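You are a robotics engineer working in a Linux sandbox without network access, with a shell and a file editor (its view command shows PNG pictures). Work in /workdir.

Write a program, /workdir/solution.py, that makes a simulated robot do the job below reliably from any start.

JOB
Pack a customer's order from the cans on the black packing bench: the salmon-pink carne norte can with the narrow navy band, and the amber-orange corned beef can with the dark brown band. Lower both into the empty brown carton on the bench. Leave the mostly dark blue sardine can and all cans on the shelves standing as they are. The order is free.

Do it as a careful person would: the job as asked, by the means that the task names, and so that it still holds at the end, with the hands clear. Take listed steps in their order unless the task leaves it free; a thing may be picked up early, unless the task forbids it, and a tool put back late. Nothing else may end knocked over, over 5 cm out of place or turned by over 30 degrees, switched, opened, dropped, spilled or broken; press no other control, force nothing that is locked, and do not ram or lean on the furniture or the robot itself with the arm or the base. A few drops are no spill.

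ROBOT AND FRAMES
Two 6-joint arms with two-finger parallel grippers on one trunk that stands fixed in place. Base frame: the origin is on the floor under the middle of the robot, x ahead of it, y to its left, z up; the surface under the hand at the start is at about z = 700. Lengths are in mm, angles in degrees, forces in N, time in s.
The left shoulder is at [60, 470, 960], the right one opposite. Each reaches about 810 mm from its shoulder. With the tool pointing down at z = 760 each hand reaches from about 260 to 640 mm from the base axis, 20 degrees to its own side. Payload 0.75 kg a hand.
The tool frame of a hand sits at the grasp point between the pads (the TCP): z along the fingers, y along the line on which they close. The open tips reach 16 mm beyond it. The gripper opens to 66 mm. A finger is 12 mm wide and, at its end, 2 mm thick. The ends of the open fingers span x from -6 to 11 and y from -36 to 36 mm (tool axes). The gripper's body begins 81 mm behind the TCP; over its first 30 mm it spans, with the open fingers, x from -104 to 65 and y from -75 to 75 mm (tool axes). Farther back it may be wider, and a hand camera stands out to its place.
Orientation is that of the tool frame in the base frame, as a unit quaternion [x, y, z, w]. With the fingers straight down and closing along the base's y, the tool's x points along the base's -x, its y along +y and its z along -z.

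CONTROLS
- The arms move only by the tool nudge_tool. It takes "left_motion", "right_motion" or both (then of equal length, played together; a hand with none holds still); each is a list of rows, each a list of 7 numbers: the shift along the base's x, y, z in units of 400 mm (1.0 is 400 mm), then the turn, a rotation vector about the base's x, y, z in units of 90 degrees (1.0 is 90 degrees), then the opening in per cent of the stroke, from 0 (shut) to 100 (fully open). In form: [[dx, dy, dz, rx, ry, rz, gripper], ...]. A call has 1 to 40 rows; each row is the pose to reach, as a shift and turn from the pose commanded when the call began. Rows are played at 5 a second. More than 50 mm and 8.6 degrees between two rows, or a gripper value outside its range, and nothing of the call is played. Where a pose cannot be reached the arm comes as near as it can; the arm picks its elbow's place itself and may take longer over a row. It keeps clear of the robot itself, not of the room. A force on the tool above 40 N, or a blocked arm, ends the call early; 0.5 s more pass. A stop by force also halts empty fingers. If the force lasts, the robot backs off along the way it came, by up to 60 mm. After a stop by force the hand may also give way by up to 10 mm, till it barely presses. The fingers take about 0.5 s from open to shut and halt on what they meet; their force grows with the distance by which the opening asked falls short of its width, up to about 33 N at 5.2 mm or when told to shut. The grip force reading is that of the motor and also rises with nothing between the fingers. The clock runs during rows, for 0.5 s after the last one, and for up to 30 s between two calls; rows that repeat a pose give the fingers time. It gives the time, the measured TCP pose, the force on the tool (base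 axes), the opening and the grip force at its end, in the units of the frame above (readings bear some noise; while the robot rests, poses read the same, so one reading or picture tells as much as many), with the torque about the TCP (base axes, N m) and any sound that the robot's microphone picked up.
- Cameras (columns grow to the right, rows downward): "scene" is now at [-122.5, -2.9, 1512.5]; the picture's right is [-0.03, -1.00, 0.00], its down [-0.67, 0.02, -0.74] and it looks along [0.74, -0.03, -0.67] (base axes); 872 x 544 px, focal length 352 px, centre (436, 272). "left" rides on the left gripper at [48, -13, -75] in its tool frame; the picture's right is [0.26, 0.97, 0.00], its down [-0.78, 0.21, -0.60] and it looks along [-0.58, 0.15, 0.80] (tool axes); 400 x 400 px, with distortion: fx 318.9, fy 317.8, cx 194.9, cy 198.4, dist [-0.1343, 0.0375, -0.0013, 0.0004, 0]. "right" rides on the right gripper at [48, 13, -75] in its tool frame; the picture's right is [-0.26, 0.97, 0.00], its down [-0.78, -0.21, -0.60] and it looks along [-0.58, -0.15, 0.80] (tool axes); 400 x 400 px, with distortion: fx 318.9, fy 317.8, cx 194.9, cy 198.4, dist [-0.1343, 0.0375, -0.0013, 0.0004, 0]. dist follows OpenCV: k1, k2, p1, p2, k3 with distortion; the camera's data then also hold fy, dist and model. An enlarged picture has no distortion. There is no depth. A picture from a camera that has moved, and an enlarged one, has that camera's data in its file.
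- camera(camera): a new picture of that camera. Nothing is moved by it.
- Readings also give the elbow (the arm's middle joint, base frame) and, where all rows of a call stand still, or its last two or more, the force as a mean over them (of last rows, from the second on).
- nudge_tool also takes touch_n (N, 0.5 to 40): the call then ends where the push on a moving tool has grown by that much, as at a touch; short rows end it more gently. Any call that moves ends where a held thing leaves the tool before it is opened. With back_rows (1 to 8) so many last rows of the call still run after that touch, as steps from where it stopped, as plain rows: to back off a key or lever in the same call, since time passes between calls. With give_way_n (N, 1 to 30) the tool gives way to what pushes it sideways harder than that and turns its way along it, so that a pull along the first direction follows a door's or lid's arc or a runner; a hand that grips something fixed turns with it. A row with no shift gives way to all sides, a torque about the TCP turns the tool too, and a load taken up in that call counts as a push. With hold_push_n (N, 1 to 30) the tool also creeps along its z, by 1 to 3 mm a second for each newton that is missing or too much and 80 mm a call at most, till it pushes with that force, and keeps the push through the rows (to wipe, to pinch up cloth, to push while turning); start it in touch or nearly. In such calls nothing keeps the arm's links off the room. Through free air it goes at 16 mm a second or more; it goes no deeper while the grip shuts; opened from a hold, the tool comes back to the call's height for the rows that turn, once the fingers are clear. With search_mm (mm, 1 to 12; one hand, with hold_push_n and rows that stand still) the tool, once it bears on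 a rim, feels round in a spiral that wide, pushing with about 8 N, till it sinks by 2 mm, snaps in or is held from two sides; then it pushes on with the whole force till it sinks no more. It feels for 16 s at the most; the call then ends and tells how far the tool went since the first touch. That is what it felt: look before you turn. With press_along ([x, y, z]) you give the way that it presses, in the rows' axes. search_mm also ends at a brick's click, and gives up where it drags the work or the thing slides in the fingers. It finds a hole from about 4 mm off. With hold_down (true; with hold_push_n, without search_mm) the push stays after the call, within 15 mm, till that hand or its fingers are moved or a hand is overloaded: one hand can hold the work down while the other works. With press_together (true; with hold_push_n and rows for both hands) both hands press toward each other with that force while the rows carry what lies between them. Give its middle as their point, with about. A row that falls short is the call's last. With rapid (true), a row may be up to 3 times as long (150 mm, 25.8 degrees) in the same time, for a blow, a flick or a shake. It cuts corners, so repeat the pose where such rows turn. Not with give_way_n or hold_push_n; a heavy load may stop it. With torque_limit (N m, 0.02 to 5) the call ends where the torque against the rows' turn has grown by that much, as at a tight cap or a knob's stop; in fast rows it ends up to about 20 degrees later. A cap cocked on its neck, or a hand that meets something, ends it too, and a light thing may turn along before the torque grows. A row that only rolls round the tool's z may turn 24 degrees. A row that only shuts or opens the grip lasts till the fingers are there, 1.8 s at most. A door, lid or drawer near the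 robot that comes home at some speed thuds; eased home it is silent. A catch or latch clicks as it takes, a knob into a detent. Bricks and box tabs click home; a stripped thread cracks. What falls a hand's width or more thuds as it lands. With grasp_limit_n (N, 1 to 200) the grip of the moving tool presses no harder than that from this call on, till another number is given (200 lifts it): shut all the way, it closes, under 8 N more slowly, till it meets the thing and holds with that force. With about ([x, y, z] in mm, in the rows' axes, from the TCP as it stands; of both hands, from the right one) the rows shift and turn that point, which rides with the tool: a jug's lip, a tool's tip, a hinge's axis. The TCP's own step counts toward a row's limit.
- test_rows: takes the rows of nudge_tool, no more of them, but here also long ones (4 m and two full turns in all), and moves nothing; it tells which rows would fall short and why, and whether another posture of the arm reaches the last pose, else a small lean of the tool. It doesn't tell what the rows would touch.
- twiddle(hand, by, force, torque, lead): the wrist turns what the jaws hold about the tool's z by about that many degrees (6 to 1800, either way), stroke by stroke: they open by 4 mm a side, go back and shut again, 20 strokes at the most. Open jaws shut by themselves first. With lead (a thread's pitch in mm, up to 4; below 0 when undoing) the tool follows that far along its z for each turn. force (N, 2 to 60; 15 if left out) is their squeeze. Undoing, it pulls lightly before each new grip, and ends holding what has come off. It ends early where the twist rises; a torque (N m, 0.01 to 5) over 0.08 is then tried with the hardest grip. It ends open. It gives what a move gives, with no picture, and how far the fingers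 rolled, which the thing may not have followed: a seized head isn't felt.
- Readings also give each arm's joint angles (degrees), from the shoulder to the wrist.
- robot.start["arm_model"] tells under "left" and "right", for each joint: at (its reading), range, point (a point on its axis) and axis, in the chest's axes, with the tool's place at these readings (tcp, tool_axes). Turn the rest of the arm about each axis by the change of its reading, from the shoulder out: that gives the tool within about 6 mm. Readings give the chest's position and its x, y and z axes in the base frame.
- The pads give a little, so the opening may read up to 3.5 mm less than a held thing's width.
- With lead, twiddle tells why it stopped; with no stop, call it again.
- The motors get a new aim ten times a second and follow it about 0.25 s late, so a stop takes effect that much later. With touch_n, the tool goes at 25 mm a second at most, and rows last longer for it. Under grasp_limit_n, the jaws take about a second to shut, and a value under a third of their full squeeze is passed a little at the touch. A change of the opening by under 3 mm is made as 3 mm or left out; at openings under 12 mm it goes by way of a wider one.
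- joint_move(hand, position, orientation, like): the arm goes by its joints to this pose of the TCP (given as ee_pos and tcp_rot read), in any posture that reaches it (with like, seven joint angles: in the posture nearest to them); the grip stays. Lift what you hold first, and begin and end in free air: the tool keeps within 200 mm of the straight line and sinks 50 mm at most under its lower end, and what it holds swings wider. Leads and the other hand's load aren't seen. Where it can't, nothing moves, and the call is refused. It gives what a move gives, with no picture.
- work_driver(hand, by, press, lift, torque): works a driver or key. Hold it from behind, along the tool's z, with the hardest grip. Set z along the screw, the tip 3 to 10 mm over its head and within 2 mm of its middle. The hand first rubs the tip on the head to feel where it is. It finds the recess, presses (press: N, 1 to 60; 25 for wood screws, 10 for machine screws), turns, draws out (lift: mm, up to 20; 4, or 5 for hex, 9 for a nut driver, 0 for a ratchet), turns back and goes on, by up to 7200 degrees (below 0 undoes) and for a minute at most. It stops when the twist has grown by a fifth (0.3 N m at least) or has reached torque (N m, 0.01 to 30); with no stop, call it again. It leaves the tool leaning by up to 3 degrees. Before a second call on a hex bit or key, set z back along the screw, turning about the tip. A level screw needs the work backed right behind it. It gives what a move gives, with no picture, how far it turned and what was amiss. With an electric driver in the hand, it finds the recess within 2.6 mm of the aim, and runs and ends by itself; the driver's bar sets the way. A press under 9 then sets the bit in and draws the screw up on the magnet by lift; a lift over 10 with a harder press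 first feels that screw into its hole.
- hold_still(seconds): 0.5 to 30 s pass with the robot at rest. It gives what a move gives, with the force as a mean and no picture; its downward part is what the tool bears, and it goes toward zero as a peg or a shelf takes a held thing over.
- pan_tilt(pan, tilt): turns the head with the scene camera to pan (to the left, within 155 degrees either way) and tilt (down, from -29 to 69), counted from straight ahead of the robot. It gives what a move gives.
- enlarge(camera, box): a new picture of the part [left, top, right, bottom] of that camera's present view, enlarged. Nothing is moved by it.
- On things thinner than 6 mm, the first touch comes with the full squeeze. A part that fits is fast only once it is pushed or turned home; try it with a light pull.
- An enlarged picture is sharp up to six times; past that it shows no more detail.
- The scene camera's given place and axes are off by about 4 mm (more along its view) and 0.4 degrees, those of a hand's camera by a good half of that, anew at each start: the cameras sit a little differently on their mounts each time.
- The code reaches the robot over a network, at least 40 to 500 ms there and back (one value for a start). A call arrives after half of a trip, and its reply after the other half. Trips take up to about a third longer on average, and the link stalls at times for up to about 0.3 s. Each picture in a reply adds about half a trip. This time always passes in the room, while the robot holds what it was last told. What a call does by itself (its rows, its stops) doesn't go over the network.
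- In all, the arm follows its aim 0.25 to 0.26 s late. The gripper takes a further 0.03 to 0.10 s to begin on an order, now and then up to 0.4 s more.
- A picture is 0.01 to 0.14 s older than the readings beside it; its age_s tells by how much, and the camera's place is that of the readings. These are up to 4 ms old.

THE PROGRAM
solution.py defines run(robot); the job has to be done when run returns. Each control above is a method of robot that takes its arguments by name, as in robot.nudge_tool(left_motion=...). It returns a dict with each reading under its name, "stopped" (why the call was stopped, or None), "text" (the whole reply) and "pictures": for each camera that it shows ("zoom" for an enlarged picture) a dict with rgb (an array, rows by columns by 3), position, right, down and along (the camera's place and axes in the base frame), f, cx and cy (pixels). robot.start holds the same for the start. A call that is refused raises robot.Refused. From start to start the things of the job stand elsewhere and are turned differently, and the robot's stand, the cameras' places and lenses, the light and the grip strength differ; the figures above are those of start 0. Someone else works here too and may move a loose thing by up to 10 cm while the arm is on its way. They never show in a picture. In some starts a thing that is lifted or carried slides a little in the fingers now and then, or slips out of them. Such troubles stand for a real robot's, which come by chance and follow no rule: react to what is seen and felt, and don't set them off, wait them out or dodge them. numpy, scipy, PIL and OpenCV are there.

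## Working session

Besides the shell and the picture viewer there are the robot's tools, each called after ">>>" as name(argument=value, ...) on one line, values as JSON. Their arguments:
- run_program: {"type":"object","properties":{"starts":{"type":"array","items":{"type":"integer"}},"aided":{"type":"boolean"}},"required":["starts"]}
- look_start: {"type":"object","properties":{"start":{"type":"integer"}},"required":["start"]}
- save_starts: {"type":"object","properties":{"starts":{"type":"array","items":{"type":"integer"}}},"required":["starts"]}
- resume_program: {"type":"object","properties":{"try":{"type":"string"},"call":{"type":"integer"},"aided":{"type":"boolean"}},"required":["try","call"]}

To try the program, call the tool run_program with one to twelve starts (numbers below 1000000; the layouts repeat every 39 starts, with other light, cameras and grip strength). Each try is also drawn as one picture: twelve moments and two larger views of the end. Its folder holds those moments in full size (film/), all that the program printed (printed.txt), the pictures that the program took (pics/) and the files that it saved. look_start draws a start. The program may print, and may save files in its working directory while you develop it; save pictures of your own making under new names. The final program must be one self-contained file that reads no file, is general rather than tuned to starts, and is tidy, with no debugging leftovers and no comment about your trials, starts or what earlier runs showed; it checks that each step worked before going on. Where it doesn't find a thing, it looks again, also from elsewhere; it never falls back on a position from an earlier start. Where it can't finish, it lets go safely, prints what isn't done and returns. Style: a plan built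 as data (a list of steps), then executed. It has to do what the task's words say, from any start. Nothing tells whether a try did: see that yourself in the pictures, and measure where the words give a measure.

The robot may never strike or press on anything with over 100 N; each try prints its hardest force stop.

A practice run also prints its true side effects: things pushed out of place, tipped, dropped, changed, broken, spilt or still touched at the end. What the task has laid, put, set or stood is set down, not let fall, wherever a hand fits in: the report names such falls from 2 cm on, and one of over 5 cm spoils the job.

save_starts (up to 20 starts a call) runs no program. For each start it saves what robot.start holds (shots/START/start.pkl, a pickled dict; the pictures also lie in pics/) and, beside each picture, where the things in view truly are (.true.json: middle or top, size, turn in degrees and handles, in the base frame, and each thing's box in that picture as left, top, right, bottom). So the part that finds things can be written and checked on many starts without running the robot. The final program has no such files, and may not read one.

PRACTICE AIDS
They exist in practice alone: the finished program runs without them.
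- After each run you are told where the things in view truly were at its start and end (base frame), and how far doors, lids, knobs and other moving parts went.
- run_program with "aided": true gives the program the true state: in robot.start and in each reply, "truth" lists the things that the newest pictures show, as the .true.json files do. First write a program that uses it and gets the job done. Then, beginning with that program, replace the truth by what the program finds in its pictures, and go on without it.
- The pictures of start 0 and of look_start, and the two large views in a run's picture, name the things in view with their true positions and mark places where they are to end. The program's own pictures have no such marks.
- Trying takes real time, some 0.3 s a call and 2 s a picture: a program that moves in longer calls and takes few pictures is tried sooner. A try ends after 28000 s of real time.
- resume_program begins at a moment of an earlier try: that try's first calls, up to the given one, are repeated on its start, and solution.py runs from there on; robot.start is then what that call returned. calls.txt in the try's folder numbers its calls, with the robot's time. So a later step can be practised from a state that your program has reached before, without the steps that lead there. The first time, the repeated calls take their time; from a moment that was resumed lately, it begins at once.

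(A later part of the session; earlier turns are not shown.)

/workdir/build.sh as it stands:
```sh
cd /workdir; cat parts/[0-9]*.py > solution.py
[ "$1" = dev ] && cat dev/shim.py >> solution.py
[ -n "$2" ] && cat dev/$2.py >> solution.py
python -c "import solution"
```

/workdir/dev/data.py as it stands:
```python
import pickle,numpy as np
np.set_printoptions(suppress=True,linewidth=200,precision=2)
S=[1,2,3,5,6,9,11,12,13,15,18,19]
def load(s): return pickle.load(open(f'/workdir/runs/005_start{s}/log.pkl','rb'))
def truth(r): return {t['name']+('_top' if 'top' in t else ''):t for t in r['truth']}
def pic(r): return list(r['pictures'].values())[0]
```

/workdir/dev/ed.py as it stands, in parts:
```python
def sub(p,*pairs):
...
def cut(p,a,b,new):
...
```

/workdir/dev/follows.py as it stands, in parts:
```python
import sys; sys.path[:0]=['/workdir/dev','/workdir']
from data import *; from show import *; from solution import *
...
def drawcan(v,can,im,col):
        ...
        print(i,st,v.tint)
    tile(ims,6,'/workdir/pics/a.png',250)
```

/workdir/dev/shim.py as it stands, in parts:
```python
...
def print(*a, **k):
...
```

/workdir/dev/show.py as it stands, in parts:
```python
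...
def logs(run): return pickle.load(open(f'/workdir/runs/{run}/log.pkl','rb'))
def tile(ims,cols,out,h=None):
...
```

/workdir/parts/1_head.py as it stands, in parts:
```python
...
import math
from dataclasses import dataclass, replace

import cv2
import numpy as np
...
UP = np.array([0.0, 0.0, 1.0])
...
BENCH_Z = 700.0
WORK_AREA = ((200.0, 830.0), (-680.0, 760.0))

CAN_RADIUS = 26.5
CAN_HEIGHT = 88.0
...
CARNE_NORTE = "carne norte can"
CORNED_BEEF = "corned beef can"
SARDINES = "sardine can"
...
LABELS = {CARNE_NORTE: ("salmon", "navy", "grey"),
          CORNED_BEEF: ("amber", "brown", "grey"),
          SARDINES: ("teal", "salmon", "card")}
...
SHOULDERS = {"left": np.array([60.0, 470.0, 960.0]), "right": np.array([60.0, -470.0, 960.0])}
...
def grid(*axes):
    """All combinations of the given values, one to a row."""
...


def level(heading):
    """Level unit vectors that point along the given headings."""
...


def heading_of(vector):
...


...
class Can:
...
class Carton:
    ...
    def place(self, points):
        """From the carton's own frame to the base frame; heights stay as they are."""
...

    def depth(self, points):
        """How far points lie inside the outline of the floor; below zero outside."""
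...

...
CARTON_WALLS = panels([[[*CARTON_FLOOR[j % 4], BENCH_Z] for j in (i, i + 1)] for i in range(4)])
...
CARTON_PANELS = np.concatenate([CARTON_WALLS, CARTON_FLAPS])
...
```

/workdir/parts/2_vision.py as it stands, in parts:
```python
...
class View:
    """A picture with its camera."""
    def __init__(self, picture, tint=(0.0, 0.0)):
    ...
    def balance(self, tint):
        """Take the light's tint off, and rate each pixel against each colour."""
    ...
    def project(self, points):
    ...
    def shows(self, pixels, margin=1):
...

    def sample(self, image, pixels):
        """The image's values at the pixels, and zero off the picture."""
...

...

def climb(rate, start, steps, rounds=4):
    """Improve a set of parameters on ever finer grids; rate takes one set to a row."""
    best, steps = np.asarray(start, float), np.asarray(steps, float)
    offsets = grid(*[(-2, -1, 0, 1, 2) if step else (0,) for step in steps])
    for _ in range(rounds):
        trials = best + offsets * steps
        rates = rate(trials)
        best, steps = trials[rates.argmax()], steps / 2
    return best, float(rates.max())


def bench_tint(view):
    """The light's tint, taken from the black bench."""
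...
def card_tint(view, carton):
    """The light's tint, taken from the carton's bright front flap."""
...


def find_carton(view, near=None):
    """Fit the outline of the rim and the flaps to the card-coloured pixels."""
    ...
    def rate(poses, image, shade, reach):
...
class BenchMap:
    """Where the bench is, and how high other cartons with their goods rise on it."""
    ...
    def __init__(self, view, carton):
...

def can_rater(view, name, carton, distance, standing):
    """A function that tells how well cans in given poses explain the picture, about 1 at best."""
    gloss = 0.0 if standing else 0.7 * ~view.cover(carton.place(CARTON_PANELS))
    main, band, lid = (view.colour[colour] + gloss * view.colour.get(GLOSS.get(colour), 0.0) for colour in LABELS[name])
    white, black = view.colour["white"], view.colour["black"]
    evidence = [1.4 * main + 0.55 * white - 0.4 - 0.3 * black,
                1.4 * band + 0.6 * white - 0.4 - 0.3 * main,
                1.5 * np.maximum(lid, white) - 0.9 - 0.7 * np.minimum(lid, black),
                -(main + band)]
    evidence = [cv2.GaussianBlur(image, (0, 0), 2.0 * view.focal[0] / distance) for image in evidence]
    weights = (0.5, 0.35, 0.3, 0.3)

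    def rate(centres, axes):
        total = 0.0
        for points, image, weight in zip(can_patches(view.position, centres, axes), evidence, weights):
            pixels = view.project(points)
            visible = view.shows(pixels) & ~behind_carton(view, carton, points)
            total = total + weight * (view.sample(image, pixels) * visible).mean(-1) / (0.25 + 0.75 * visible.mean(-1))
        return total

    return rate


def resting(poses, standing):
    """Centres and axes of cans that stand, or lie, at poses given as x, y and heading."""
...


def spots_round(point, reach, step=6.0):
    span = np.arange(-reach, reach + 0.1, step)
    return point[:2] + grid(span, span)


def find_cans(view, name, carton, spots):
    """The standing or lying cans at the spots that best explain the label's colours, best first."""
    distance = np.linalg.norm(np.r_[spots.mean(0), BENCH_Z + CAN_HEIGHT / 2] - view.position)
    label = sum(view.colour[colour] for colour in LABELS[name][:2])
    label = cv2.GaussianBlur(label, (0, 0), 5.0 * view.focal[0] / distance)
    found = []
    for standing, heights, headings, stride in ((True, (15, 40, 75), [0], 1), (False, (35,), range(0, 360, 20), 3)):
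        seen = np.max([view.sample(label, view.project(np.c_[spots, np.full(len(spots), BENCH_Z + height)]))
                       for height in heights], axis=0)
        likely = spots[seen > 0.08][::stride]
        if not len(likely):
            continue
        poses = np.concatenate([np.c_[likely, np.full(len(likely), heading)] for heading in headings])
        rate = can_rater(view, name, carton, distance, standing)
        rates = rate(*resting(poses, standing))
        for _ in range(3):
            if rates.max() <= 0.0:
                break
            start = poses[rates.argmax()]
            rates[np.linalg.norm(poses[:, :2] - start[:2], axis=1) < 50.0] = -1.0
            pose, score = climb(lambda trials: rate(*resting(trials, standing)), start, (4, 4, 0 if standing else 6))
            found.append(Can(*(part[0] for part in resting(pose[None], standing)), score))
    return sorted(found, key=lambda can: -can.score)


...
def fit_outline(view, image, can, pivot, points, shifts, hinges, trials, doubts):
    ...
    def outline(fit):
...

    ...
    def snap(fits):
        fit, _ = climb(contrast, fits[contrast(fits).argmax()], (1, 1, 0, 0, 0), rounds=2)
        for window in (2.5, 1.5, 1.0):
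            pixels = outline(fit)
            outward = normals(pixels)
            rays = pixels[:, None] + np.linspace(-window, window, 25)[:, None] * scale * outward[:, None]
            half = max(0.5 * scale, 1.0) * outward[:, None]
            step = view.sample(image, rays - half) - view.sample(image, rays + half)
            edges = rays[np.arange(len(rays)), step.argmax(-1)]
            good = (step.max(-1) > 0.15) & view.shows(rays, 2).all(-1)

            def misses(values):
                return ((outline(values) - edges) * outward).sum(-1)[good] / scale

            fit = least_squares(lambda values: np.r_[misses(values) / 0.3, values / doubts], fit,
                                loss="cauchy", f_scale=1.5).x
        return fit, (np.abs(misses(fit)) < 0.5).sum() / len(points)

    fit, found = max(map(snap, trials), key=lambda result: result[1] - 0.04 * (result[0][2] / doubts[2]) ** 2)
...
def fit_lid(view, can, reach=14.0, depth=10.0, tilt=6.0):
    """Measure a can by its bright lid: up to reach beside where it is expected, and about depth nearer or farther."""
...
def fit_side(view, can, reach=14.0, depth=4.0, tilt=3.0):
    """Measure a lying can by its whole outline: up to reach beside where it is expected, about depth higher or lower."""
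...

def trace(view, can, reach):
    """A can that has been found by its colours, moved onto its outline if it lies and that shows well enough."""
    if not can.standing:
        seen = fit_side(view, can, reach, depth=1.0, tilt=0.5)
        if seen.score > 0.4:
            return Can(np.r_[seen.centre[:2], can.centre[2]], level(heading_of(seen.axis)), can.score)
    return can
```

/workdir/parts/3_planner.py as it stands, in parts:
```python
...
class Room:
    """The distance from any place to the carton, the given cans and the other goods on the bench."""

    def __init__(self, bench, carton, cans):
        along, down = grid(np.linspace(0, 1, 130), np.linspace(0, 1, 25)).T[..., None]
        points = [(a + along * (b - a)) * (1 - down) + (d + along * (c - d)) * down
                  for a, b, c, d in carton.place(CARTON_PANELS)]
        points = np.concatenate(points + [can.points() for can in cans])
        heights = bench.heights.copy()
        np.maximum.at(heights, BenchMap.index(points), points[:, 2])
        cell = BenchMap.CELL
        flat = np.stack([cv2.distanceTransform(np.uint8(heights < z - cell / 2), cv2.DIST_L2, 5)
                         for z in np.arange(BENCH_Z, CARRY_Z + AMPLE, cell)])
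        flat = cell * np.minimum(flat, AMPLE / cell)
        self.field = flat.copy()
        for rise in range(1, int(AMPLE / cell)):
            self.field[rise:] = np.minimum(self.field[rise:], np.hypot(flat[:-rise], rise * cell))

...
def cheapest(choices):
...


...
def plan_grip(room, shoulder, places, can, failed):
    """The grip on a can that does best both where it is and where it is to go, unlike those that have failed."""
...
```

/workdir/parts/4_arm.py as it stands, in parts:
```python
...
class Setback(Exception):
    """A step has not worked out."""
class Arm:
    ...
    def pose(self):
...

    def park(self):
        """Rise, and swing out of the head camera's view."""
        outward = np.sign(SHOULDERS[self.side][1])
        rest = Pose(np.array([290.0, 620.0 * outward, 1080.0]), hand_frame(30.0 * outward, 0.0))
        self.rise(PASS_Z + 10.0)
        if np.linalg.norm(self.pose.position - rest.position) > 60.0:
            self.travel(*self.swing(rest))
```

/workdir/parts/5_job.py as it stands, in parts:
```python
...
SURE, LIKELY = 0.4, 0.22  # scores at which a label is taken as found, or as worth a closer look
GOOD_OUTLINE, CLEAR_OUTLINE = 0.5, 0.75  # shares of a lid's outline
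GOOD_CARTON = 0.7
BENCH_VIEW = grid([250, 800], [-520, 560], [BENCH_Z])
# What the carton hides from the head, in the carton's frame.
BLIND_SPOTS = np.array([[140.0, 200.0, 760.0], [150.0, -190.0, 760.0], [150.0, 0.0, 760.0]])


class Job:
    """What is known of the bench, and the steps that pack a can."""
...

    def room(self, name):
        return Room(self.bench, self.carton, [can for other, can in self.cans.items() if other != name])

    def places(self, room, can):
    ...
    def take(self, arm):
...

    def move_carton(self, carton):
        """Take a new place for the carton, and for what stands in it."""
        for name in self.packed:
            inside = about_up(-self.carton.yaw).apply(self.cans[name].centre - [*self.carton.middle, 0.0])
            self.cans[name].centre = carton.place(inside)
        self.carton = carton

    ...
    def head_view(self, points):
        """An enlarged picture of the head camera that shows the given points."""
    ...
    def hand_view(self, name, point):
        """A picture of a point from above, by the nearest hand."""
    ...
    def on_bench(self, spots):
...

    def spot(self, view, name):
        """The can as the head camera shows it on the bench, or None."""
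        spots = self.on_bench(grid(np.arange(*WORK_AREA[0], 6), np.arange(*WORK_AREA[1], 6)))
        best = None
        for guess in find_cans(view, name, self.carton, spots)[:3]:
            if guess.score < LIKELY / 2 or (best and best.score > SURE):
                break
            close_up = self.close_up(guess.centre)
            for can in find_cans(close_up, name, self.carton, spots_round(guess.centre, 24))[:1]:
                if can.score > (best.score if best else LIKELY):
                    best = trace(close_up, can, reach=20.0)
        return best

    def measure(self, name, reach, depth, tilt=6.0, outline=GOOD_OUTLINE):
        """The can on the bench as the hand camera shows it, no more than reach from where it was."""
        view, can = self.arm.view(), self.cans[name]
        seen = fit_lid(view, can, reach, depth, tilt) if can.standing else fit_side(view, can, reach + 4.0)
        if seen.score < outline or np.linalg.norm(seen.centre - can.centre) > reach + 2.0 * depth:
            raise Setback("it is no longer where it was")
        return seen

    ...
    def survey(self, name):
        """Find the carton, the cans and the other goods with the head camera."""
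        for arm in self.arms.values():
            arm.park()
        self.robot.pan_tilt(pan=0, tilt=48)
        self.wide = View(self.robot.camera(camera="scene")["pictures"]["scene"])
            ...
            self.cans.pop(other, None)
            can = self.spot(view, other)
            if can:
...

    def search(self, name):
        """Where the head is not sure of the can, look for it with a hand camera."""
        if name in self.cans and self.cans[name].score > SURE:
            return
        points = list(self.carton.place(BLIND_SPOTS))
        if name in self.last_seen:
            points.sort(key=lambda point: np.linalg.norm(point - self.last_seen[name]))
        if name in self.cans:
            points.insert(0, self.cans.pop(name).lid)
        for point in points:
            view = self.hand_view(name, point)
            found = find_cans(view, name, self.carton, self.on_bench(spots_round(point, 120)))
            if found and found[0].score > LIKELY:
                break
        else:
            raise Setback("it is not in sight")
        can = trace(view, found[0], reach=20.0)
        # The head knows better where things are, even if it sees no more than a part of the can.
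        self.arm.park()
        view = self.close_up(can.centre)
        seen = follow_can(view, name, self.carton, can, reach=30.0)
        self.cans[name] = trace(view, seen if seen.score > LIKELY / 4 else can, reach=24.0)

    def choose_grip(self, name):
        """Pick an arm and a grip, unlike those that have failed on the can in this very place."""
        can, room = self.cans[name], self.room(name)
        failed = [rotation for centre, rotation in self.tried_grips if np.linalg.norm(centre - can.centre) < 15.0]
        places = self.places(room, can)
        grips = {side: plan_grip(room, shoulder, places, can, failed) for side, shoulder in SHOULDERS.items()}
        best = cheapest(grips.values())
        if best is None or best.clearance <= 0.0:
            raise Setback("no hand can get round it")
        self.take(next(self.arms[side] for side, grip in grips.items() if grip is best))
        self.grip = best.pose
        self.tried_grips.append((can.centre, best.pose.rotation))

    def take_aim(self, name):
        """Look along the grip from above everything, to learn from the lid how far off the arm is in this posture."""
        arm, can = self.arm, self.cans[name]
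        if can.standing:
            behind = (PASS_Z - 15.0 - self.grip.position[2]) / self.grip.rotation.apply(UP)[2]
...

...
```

```bash
cd /workdir; cat > dev/heads.py <<'EOF'
import sys; sys.path[:0]=['/workdir/dev']
from follows import *
def heads(run):
    """head close-ups that were given to fit_side, with the true can"""
    L=logs(run); tint=None; last=None; n=0
    for i,e in enumerate(L):
        if e[1]=='camera' and e[2]['camera']=='scene':
            v=View(pic(L[i+1][3]),bench_tint(View(pic(e[3])))); c=find_carton(v); tint=card_tint(v,c)
        if e[1] in('camera','enlarge'): last=e
        if e[1]=='follow' and last[1]=='enlarge' and e[0].startswith('survey'):
            pos,axes,cc,a,rc,ra,sc=e[3]; T=[t for t in last[3].get('truth',[]) if t['name'].endswith('can') and 'centre' in t and np.linalg.norm(np.array(t['centre'])-cc)<60]
            if T and T[0]['centre'][2]<735: yield View(pic(last[3]),tint),c,Can(cc,a),Can(rc,ra,sc),T[0]
if __name__=='__main__':
    import pickle
    D=[]
    for r in sys.argv[1:]:
        seen=set()
        for v,c,p,f,T in heads(r):
            k=(T['name'],tuple(T['centre']))
            if k in seen: continue
            seen.add(k); D.append((r,dict(rgb=np.uint8(v.rgb),position=v.position,right=v.axes[0],down=v.axes[1],along=v.axes[2],f=v.focal[0],cx=v.centre[0],cy=v.centre[1]),v.tint,c.middle,c.yaw,p.centre,p.axis,T))
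    pickle.dump(D,open('/tmp/heads.pkl','wb')); print(len(D))
EOF
python dev/heads.py 014_start13 015_start{6,9,11,18}; cat > /tmp/c3.py <<'EOF'
import sys,pickle; sys.path[:0]=['/workdir/dev']
from follows import *
ims=[]
for r,P,tint,m,yaw,cc,a,T in pickle.load(open('/tmp/heads.pkl','rb')):
    v=View(P,tint); p=Can(cc,a); f=fit_side(v,p,20,1.0,0.5); t=np.array(T['centre'])
    print(r[4:],T['name'][:4],'colour',(cc-t)[:2].round(),'side %.2f'%f.score,(f.centre-t)[:2].round())
    if f.score<0.6:
        im=np.uint8(v.rgb).copy(); drawcan(v,p,im,(0,255,0)); drawcan(v,f,im,(255,0,0)); ims+=[im,np.uint8(np.clip((v.vivid-3)*55,0,255))[...,None].repeat(3,-1)]
if ims: tile(ims,4,'/workdir/pics/a.png',240)
EOF
python /tmp/c3.py
```

```text
18
start13 carn colour [ 3. -2.] side 0.85 [ 7. -1.]
start13 carn colour [ 2. -2.] side 0.93 [ 6. -1.]
start13 carn colour [ 2. -3.] side 0.94 [7. 0.]
start6 carn colour [ 2. -4.] side 0.88 [ 8. -1.]
start6 carn colour [ 1. -4.] side 0.71 [ 3. -3.]
start6 corn colour [2. 1.] side 0.74 [ 21. -12.]
start9 carn colour [2. 1.] side 0.79 [1. 1.]
start9 carn colour [2. 0.] side 0.69 [-1.  1.]
start11 carn colour [ 4. -3.] side 0.89 [ 8. -1.]
start11 carn colour [ 4. -2.] side 0.58 [ 6. -1.]
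start11 carn colour [ 4. -2.] side 0.65 [ 6. -2.]
start11 corn colour [ 8. -5.] side 0.75 [ 18. -10.]
start11 corn colour [ 8. -4.] side 0.68 [ 6. -3.]
start11 corn colour [ 8. -4.] side 0.64 [ 7. -3.]
start18 carn colour [-4.  0.] side 0.69 [9. 5.]
start18 carn colour [ 0. -1.] side 0.69 [4. 3.]
start18 corn colour [4. 4.] side 0.76 [12.  1.]
start18 corn colour [6. 4.] side 0.89 [16. -3.]
```

View /workdir/pics/a.png

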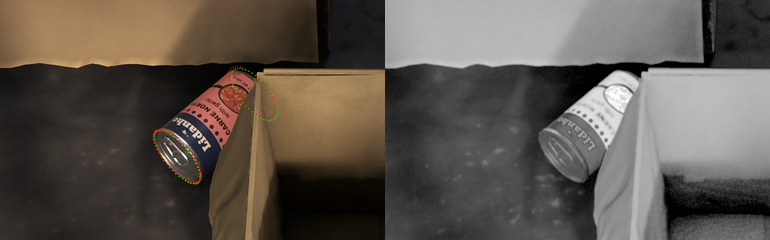

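```bash
cd /workdir; cat > /tmp/e4.py <<'EOF'
import sys; sys.path.insert(0,'/workdir/dev')
from ed import *
cut('2_vision.py','def trace(',None,'''def trace(view, can, reach):
    """A can that rests on the bench, moved onto its outline. The score tells how much of that shows."""
    if can.standing:
        seen = fit_lid(view, can, reach, tilt=2.0)
        mark, found, axis = can.lid, seen.lid, UP
    else:
        seen = fit_side(view, can, reach, tilt=1.0)
        mark, found, axis = can.centre, seen.centre, level(heading_of(seen.axis))
    # The known height tells the distance better than the apparent size does.
    ray = found - view.position
    return Can(can.centre - mark + view.position + ray * (mark[2] - view.position[2]) / ray[2], axis, seen.score)


def find_lids(view, spots):
    """The standing cans at the spots whose silver lids show best, whatever their labels."""
    lids = np.c_[spots, np.full(len(spots), BENCH_Z + CAN_HEIGHT)]
    soft = cv2.GaussianBlur(view.metal, (0, 0), 2.0 * view.focal[0] / np.linalg.norm(lids.mean(0) - view.position))
    middle, inside, outside = (view.project(lids[:, None] + radius * level(np.arange(0.0, 360.0, 15.0)))
                               for radius in (CAN_RADIUS / 2, CAN_RADIUS - 4.0, CAN_RADIUS + 5.0))
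    steps = np.clip(view.sample(soft, inside) - view.sample(soft, outside), -0.7, 0.7) * view.shows(outside)
    rates = steps.mean(-1) * (view.sample(view.colour["grey"], middle).mean(-1) > 0.5)
    found = []
    while len(found) < 4 and rates.max() > 0.15:
        lid = lids[rates.argmax()]
        rates[np.linalg.norm(lids - lid, axis=1) < 50.0] = 0.0
        found.append(trace(view, Can(lid - CAN_HEIGHT / 2 * UP, UP), reach=8.0))
    return sorted(found, key=lambda can: -can.score)


''')
sub('2_vision.py',('''        return fit, (np.abs(misses(fit)) < 0.5).sum() / len(points)
''','''        return fit, (np.abs(misses(fit)) < 0.5).sum() / max(view.shows(pixels).sum(), 0.75 * len(points))
'''),
('''def can_rater(view, name, carton, distance, standing):
    """A function that tells how well cans in given poses explain the picture, about 1 at best."""
''','''def can_rater(view, name, carton, distance, standing):
    """A function that tells how well cans with given centres and axes explain the picture, about 1 at best."""
'''),
('''        rate = can_rater(view, name, carton, distance, standing)
        rates = rate(*resting(poses, standing))
''','''        rate = partial(rate_resting, can_rater(view, name, carton, distance, standing), carton, standing)
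        rates = rate(poses)
'''),
('climb(lambda trials: rate(*resting(trials, standing)), start,','climb(rate, start,'),
('def spots_round(','''def rate_resting(rate, carton, standing, poses):
    """The rates of cans that rest on the bench, with those ruled out that would reach into the carton."""
    centres, axes = resting(poses, standing)
    ends = centres + np.multiply.outer([-35.0, 35.0], axes)
    return rate(centres, axes) - (carton.depth(ends) > -15.0).any(0)


def spots_round('''))
sub('1_head.py',('from dataclasses import dataclass, replace\n','from dataclasses import dataclass, replace\nfrom functools import partial\n'))
sub('3_planner.py',('def __init__(self, bench, carton, cans):','def __init__(self, bench, carton, cans, flaps=True):'),
('for a, b, c, d in carton.place(CARTON_PANELS)]','for a, b, c, d in carton.place(CARTON_PANELS if flaps else CARTON_WALLS)]'))
cut('5_job.py','    def spot(self','    def measure(','''    def by_label(self, view, name, spots, close_up):
        """The can at the spots that has the named label, or None. A clear outline adds to its score."""
        best = None
        for guess in find_cans(view, name, self.carton, self.on_bench(spots)):
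            if guess.score < LIKELY / 2 or (best and best.score > SURE):
                break
            closer = self.close_up(guess.centre) if close_up else view
            for can in find_cans(closer, name, self.carton, spots_round(guess.centre, 24))[:1]:
                traced = trace(closer, can, reach=20.0)
                if traced.score > GOOD_OUTLINE:
                    can = replace(traced, score=can.score + 0.2)
                if can.score > (best.score if best else LIKELY):
                    best = can
        return best

    def by_lid(self, view, name, spots):
        """A can at the spots whose silver lid shows clearly and is that of no other can, or None."""
        others = [can.centre for other, can in self.cans.items() if other != name]
        for can in find_lids(view, self.on_bench(spots)):
            if can.score > CLEAR_OUTLINE and all(np.linalg.norm(can.centre - centre) > 45.0 for centre in others):
                return can
        return None

''')
cut('5_job.py','    def search(self','    def take_aim(','''    def search(self, name):
        """Where the label has not shown well, look for the lid with the head, then for either with a hand."""
        if name in self.cans and self.cans[name].score > SURE:
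            return
        points = list(self.carton.place(BLIND_SPOTS))
        if name in self.last_seen:
            points.sort(key=lambda point: np.linalg.norm(point - self.last_seen[name]))
        if name in self.cans:
            points.insert(0, self.cans.pop(name).lid)
        can = self.by_lid(self.head_view(BENCH_VIEW), name, BENCH_SPOTS)
        while can is None:
            if not points:
                raise Setback("it is not in sight")
            point = points.pop(0)
            view, spots = self.hand_view(name, point), spots_round(point, 132.0)
            can = self.by_label(view, name, spots, close_up=False)
            if can is None or can.score < SURE:
                can = self.by_lid(view, name, spots)
        # The head knows better where things are, if it sees enough of them.
        self.park()
        seen = trace(self.close_up(can.centre), can, reach=30.0)
        self.cans[name] = seen if seen.score > GOOD_OUTLINE else can

    def choose_grip(self, name):
        """Pick an arm and a grip, unlike those that have failed on the can in this very place."""
        can = self.cans[name]
        failed = [rotation for centre, rotation in self.tried_grips if np.linalg.norm(centre - can.centre) < 15.0]
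        places = self.places(self.room(name), can)
        # The carton's flaps give way, so the hand may brush one if there is no other way to the can.
        for flaps in (True, False):
            room = self.room(name, flaps)
            grips = {side: plan_grip(room, shoulder, places, can, failed) for side, shoulder in SHOULDERS.items()}
            best = cheapest(grips.values())
            if best and best.clearance > 0.0:
                break
        else:
            raise Setback("no hand can get round it")
        self.take(next(self.arms[side] for side, grip in grips.items() if grip is best))
        self.grip = best.pose
        self.tried_grips.append((can.centre, best.pose.rotation))

''')
sub('5_job.py',('''    def room(self, name):
        return Room(self.bench, self.carton, [can for other, can in self.cans.items() if other != name])
''','''    def room(self, name, flaps=True):
        return Room(self.bench, self.carton, [can for other, can in self.cans.items() if other != name], flaps)
'''),('''    def move_carton(''','''    def park(self):
        for arm in self.arms.values():
            arm.park()

    def move_carton('''),('''        for arm in self.arms.values():
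            arm.park()
        self.robot.pan''','''        self.park()
        self.robot.pan'''),('can = self.spot(view, other)','can = self.by_label(view, other, BENCH_SPOTS, close_up=True)'),
('''BLIND_SPOTS = np.array([[140.0, 200.0, 760.0], [150.0, -190.0, 760.0], [150.0, 0.0, 760.0]])
''','''BLIND_SPOTS = np.array([[10.0, 240.0, 760.0], [140.0, 200.0, 760.0], [150.0, 0.0, 760.0],
                        [150.0, -190.0, 760.0], [20.0, -250.0, 760.0]])
'''),('''BENCH_VIEW = grid([250, 800], [-520, 560], [BENCH_Z])
''','''BENCH_VIEW = grid([250, 800], [-520, 560], [BENCH_Z])
BENCH_SPOTS = grid(np.arange(200, 830, 6), np.arange(-680, 760, 6))
'''),('fit_side(view, can, reach + 4.0)','fit_side(view, can, 1.5 * reach)'))
sub('1_head.py',('WORK_AREA = ((200.0, 830.0), (-680.0, 760.0))\n',''))
EOF
python /tmp/e4.py; sh build.sh; cat > dev/t17.py <<'EOF'
"""replay all logged surveys through by_label / by_lid with the logged pictures"""
import sys,glob,os,time; sys.path[:0]=['/workdir/dev']
from follows import *
from multiprocessing import Pool
NM={'carne':CARNE_NORTE,'corne':CORNED_BEEF,'tomat':SARDINES}
def one(run):
    L=logs(run); out=[]; done=set()
    for i,e in enumerate(L):
        if not(e[1]=='camera' and e[2]['camera']=='scene'): continue
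        j=i+1; Z=[]
        while L[j][0]==e[0] and L[j][1]!='nudge_tool' and L[j][1]!='pan_tilt':
            if L[j][1]=='enlarge': Z.append(L[j][3])
            j+=1
            if j>=len(L): break
        T={NM[t['name'][:5]]:np.array(t['centre']) for r in [e[3]]+Z for t in r.get('truth',[]) if t['name'][:5] in NM and 'centre' in t and t['name'].endswith('can')}
        top=[np.array(t['top']) for t in Z[0].get('truth',[]) if t['name']=='can carton' and 'top' in t]
        key=str(sorted((k,tuple(v//8)) for k,v in T.items()))
        if key in done or not top: continue
        done.add(key)
        v=View(pic(Z[0]),bench_tint(View(pic(e[3])))); c=find_carton(v); tint=card_tint(v,c); v.balance(tint); c=find_carton(v,c)
        job=Job.__new__(Job); job.carton=c; job.bench=BenchMap(v,c); job.cans={}; V=[View(pic(z),tint) for z in Z[1:]]
        def close_up(p):
            d=[np.linalg.norm(w.project(p)-w.size/2) for w in V]
            return V[int(np.argmin(d))] if d and min(d)<110 else v
        job.close_up=close_up; bias=c.middle-top[0][:2]
        for n in LABELS:
            if n in T and c.depth(T[n])>0: job.cans[n]=Can(T[n]+[*bias,0],UP); continue
            k=job.by_label(v,n,BENCH_SPOTS,True)
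            if k: job.cans[n]=k
        for n in LABELS:
            t=T.get(n); k=job.cans.get(n); how='label'
            if t is not None and c.depth(t)>0: continue
            if n!=SARDINES and (k is None or k.score<=SURE):
                l=job.by_lid(v,n,BENCH_SPOTS)
                if l: k,how=l,'lid'
            out.append((run,n[:5],None if t is None else t-[*top[0][:2],0],k,how,None if k is None or t is None else k.centre[:2]-t[:2]-bias))
    return out
if __name__=='__main__':
    runs=[os.path.basename(d) for p in sys.argv[1:] for d in sorted(glob.glob('/workdir/runs/'+p))]
    with Pool(2) as p: R=sum(p.map(one,runs),[])
    for n in('carne','corne','sardi'):
      for st in (True,False):
        E=[r for r in R if r[1]==n and r[5] is not None and r[3].standing==st and np.linalg.norm(r[5])<30]
        if E: print(n,st,len(E),'mean',np.mean([r[5] for r in E],0),'sd',np.std([r[5] for r in E],0),'score min %.2f'%min(r[3].score for r in E))
    for run,n,t,k,how,err in R:
        if k is None or t is None or how=='lid' or k.score<=SURE or np.linalg.norm(err)>9 or k.standing!=(t[2]>735): print(run,n,t,k and '%s %.2f %s'%(how,k.score,k.standing),err)
EOF
OMP_NUM_THREADS=1 timeout 570 python dev/t17.py '009*' '010*' '013*' '014*' '015*'
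```

```text
carne True 28 mean [-0.41  2.67] sd [1.8  1.49] score min 0.50
carne False 14 mean [-0.75  1.45] sd [1.08 1.07] score min 0.62
corne True 63 mean [0.29 1.01] sd [2.15 2.44] score min 0.44
corne False 3 mean [-3.18  4.08] sd [1.6  2.71] score min 0.57
sardi True 16 mean [-4.99 -0.96] sd [4.78 3.87] score min 0.52
009_start2 sardi None label 0.69 True None
009_start2 carne [160. 186. 744.] None None
009_start2 sardi None label 0.69 True None
009_start2 sardi None label 0.69 True None
010_start1 sardi None label 0.80 True None
010_start10 sardi None label 0.81 True None
010_start11 sardi None label 0.72 True None
010_start11 sardi None label 0.72 True None
010_start11 sardi None label 0.72 True None
010_start12 sardi None label 0.83 True None
010_start12 sardi None label 0.71 True None
010_start12 sardi None label 0.83 True None
010_start13 sardi None label 0.72 True None
010_start13 sardi None label 0.72 True None
010_start14 sardi None label 0.86 True None
010_start15 sardi None label 0.78 True None
010_start15 sardi None label 0.78 True None
010_start3 sardi None label 0.68 True None
010_start3 sardi None label 0.68 True None
010_start3 sardi None label 0.68 True None
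010_start4 sardi None label 0.63 True None
010_start4 sardi None label 0.64 True None
010_start6 sardi None label 0.80 True None
010_start6 sardi None label 0.81 True None
010_start7 sardi None label 0.82 True None
010_start7 sardi None label 0.82 True None
010_start8 sardi None label 0.55 True None
013_start13 sardi None label 0.72 True None
013_start13 sardi None label 0.72 True None
013_start13 sardi None label 0.73 True None
013_start13 sardi None label 0.70 True None
015_start1 sardi None label 0.80 True None
015_start1 carne [173. 125. 727.] label 0.35 False [-407.42 -448.05]
015_start1 sardi None label 0.80 True None
015_start11 sardi None label 0.72 True None
015_start11 sardi None label 0.72 True None
015_start11 sardi None label 0.72 True None
015_start11 sardi None label 0.72 True None
015_start18 sardi [113. 457. 744.] label 0.72 True [-11.61  -6.23]
015_start18 sardi [113. 457. 744.] label 0.72 True [-11.52  -6.15]
015_start18 sardi [113. 457. 744.] label 0.72 True [-11.59  -6.16]
015_start18 sardi [113. 457. 744.] label 0.72 True [-11.54  -6.23]
015_start18 sardi [113. 457. 744.] label 0.72 True [-11.94  -6.22]
015_start3 sardi None label 0.68 True None
015_start3 sardi None label 0.68 True None
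015_start3 sardi None label 0.68 True None
015_start6 sardi None label 0.81 True None
015_start6 corne [  71. -370.  726.] label 0.57 False [-4.98  7.88]
015_start6 sardi None label 0.81 True None
015_start6 sardi None label 0.81 True None
015_start9 sardi None label 0.77 True None
015_start9 sardi None label 0.73 True None
015_start9 sardi None label 0.74 True None
015_start9 sardi None label 0.77 True None
015_start9 sardi None label 0.76 True None
015_start9 sardi None label 0.76 True None
015_start9 sardi None label 0.77 True None
015_start9 sardi None label 0.77 True None
015_start9 corne [ -539. -1128.    44.] None None
015_start9 sardi None label 0.77 True None
```

```bash
cd /workdir && ls && ls runs | tail -20 && wc -l parts/* solution.py && cat build.sh
```

```text
build.sh
dev
mont.py
parts
pics
runs
shots
solution.py
start0
tab.py
trace.txt
010_start11
010_start12
010_start13
010_start14
010_start15
010_start3
010_start4
010_start6
010_start7
010_start8
011_start13
012_start2
013_start13
014_start13
015_start1
015_start11
015_start18
015_start3
015_start6
015_start9
   200 parts/1_head.py
   423 parts/2_vision.py
   238 parts/3_planner.py
   168 parts/4_arm.py
   362 parts/5_job.py
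  1391 solution.py
  2782 total
cd /workdir; cat parts/[0-9]*.py > solution.py
[ "$1" = dev ] && cat dev/shim.py >> solution.py
[ -n "$2" ] && cat dev/$2.py >> solution.py
python -c "import solution"
```

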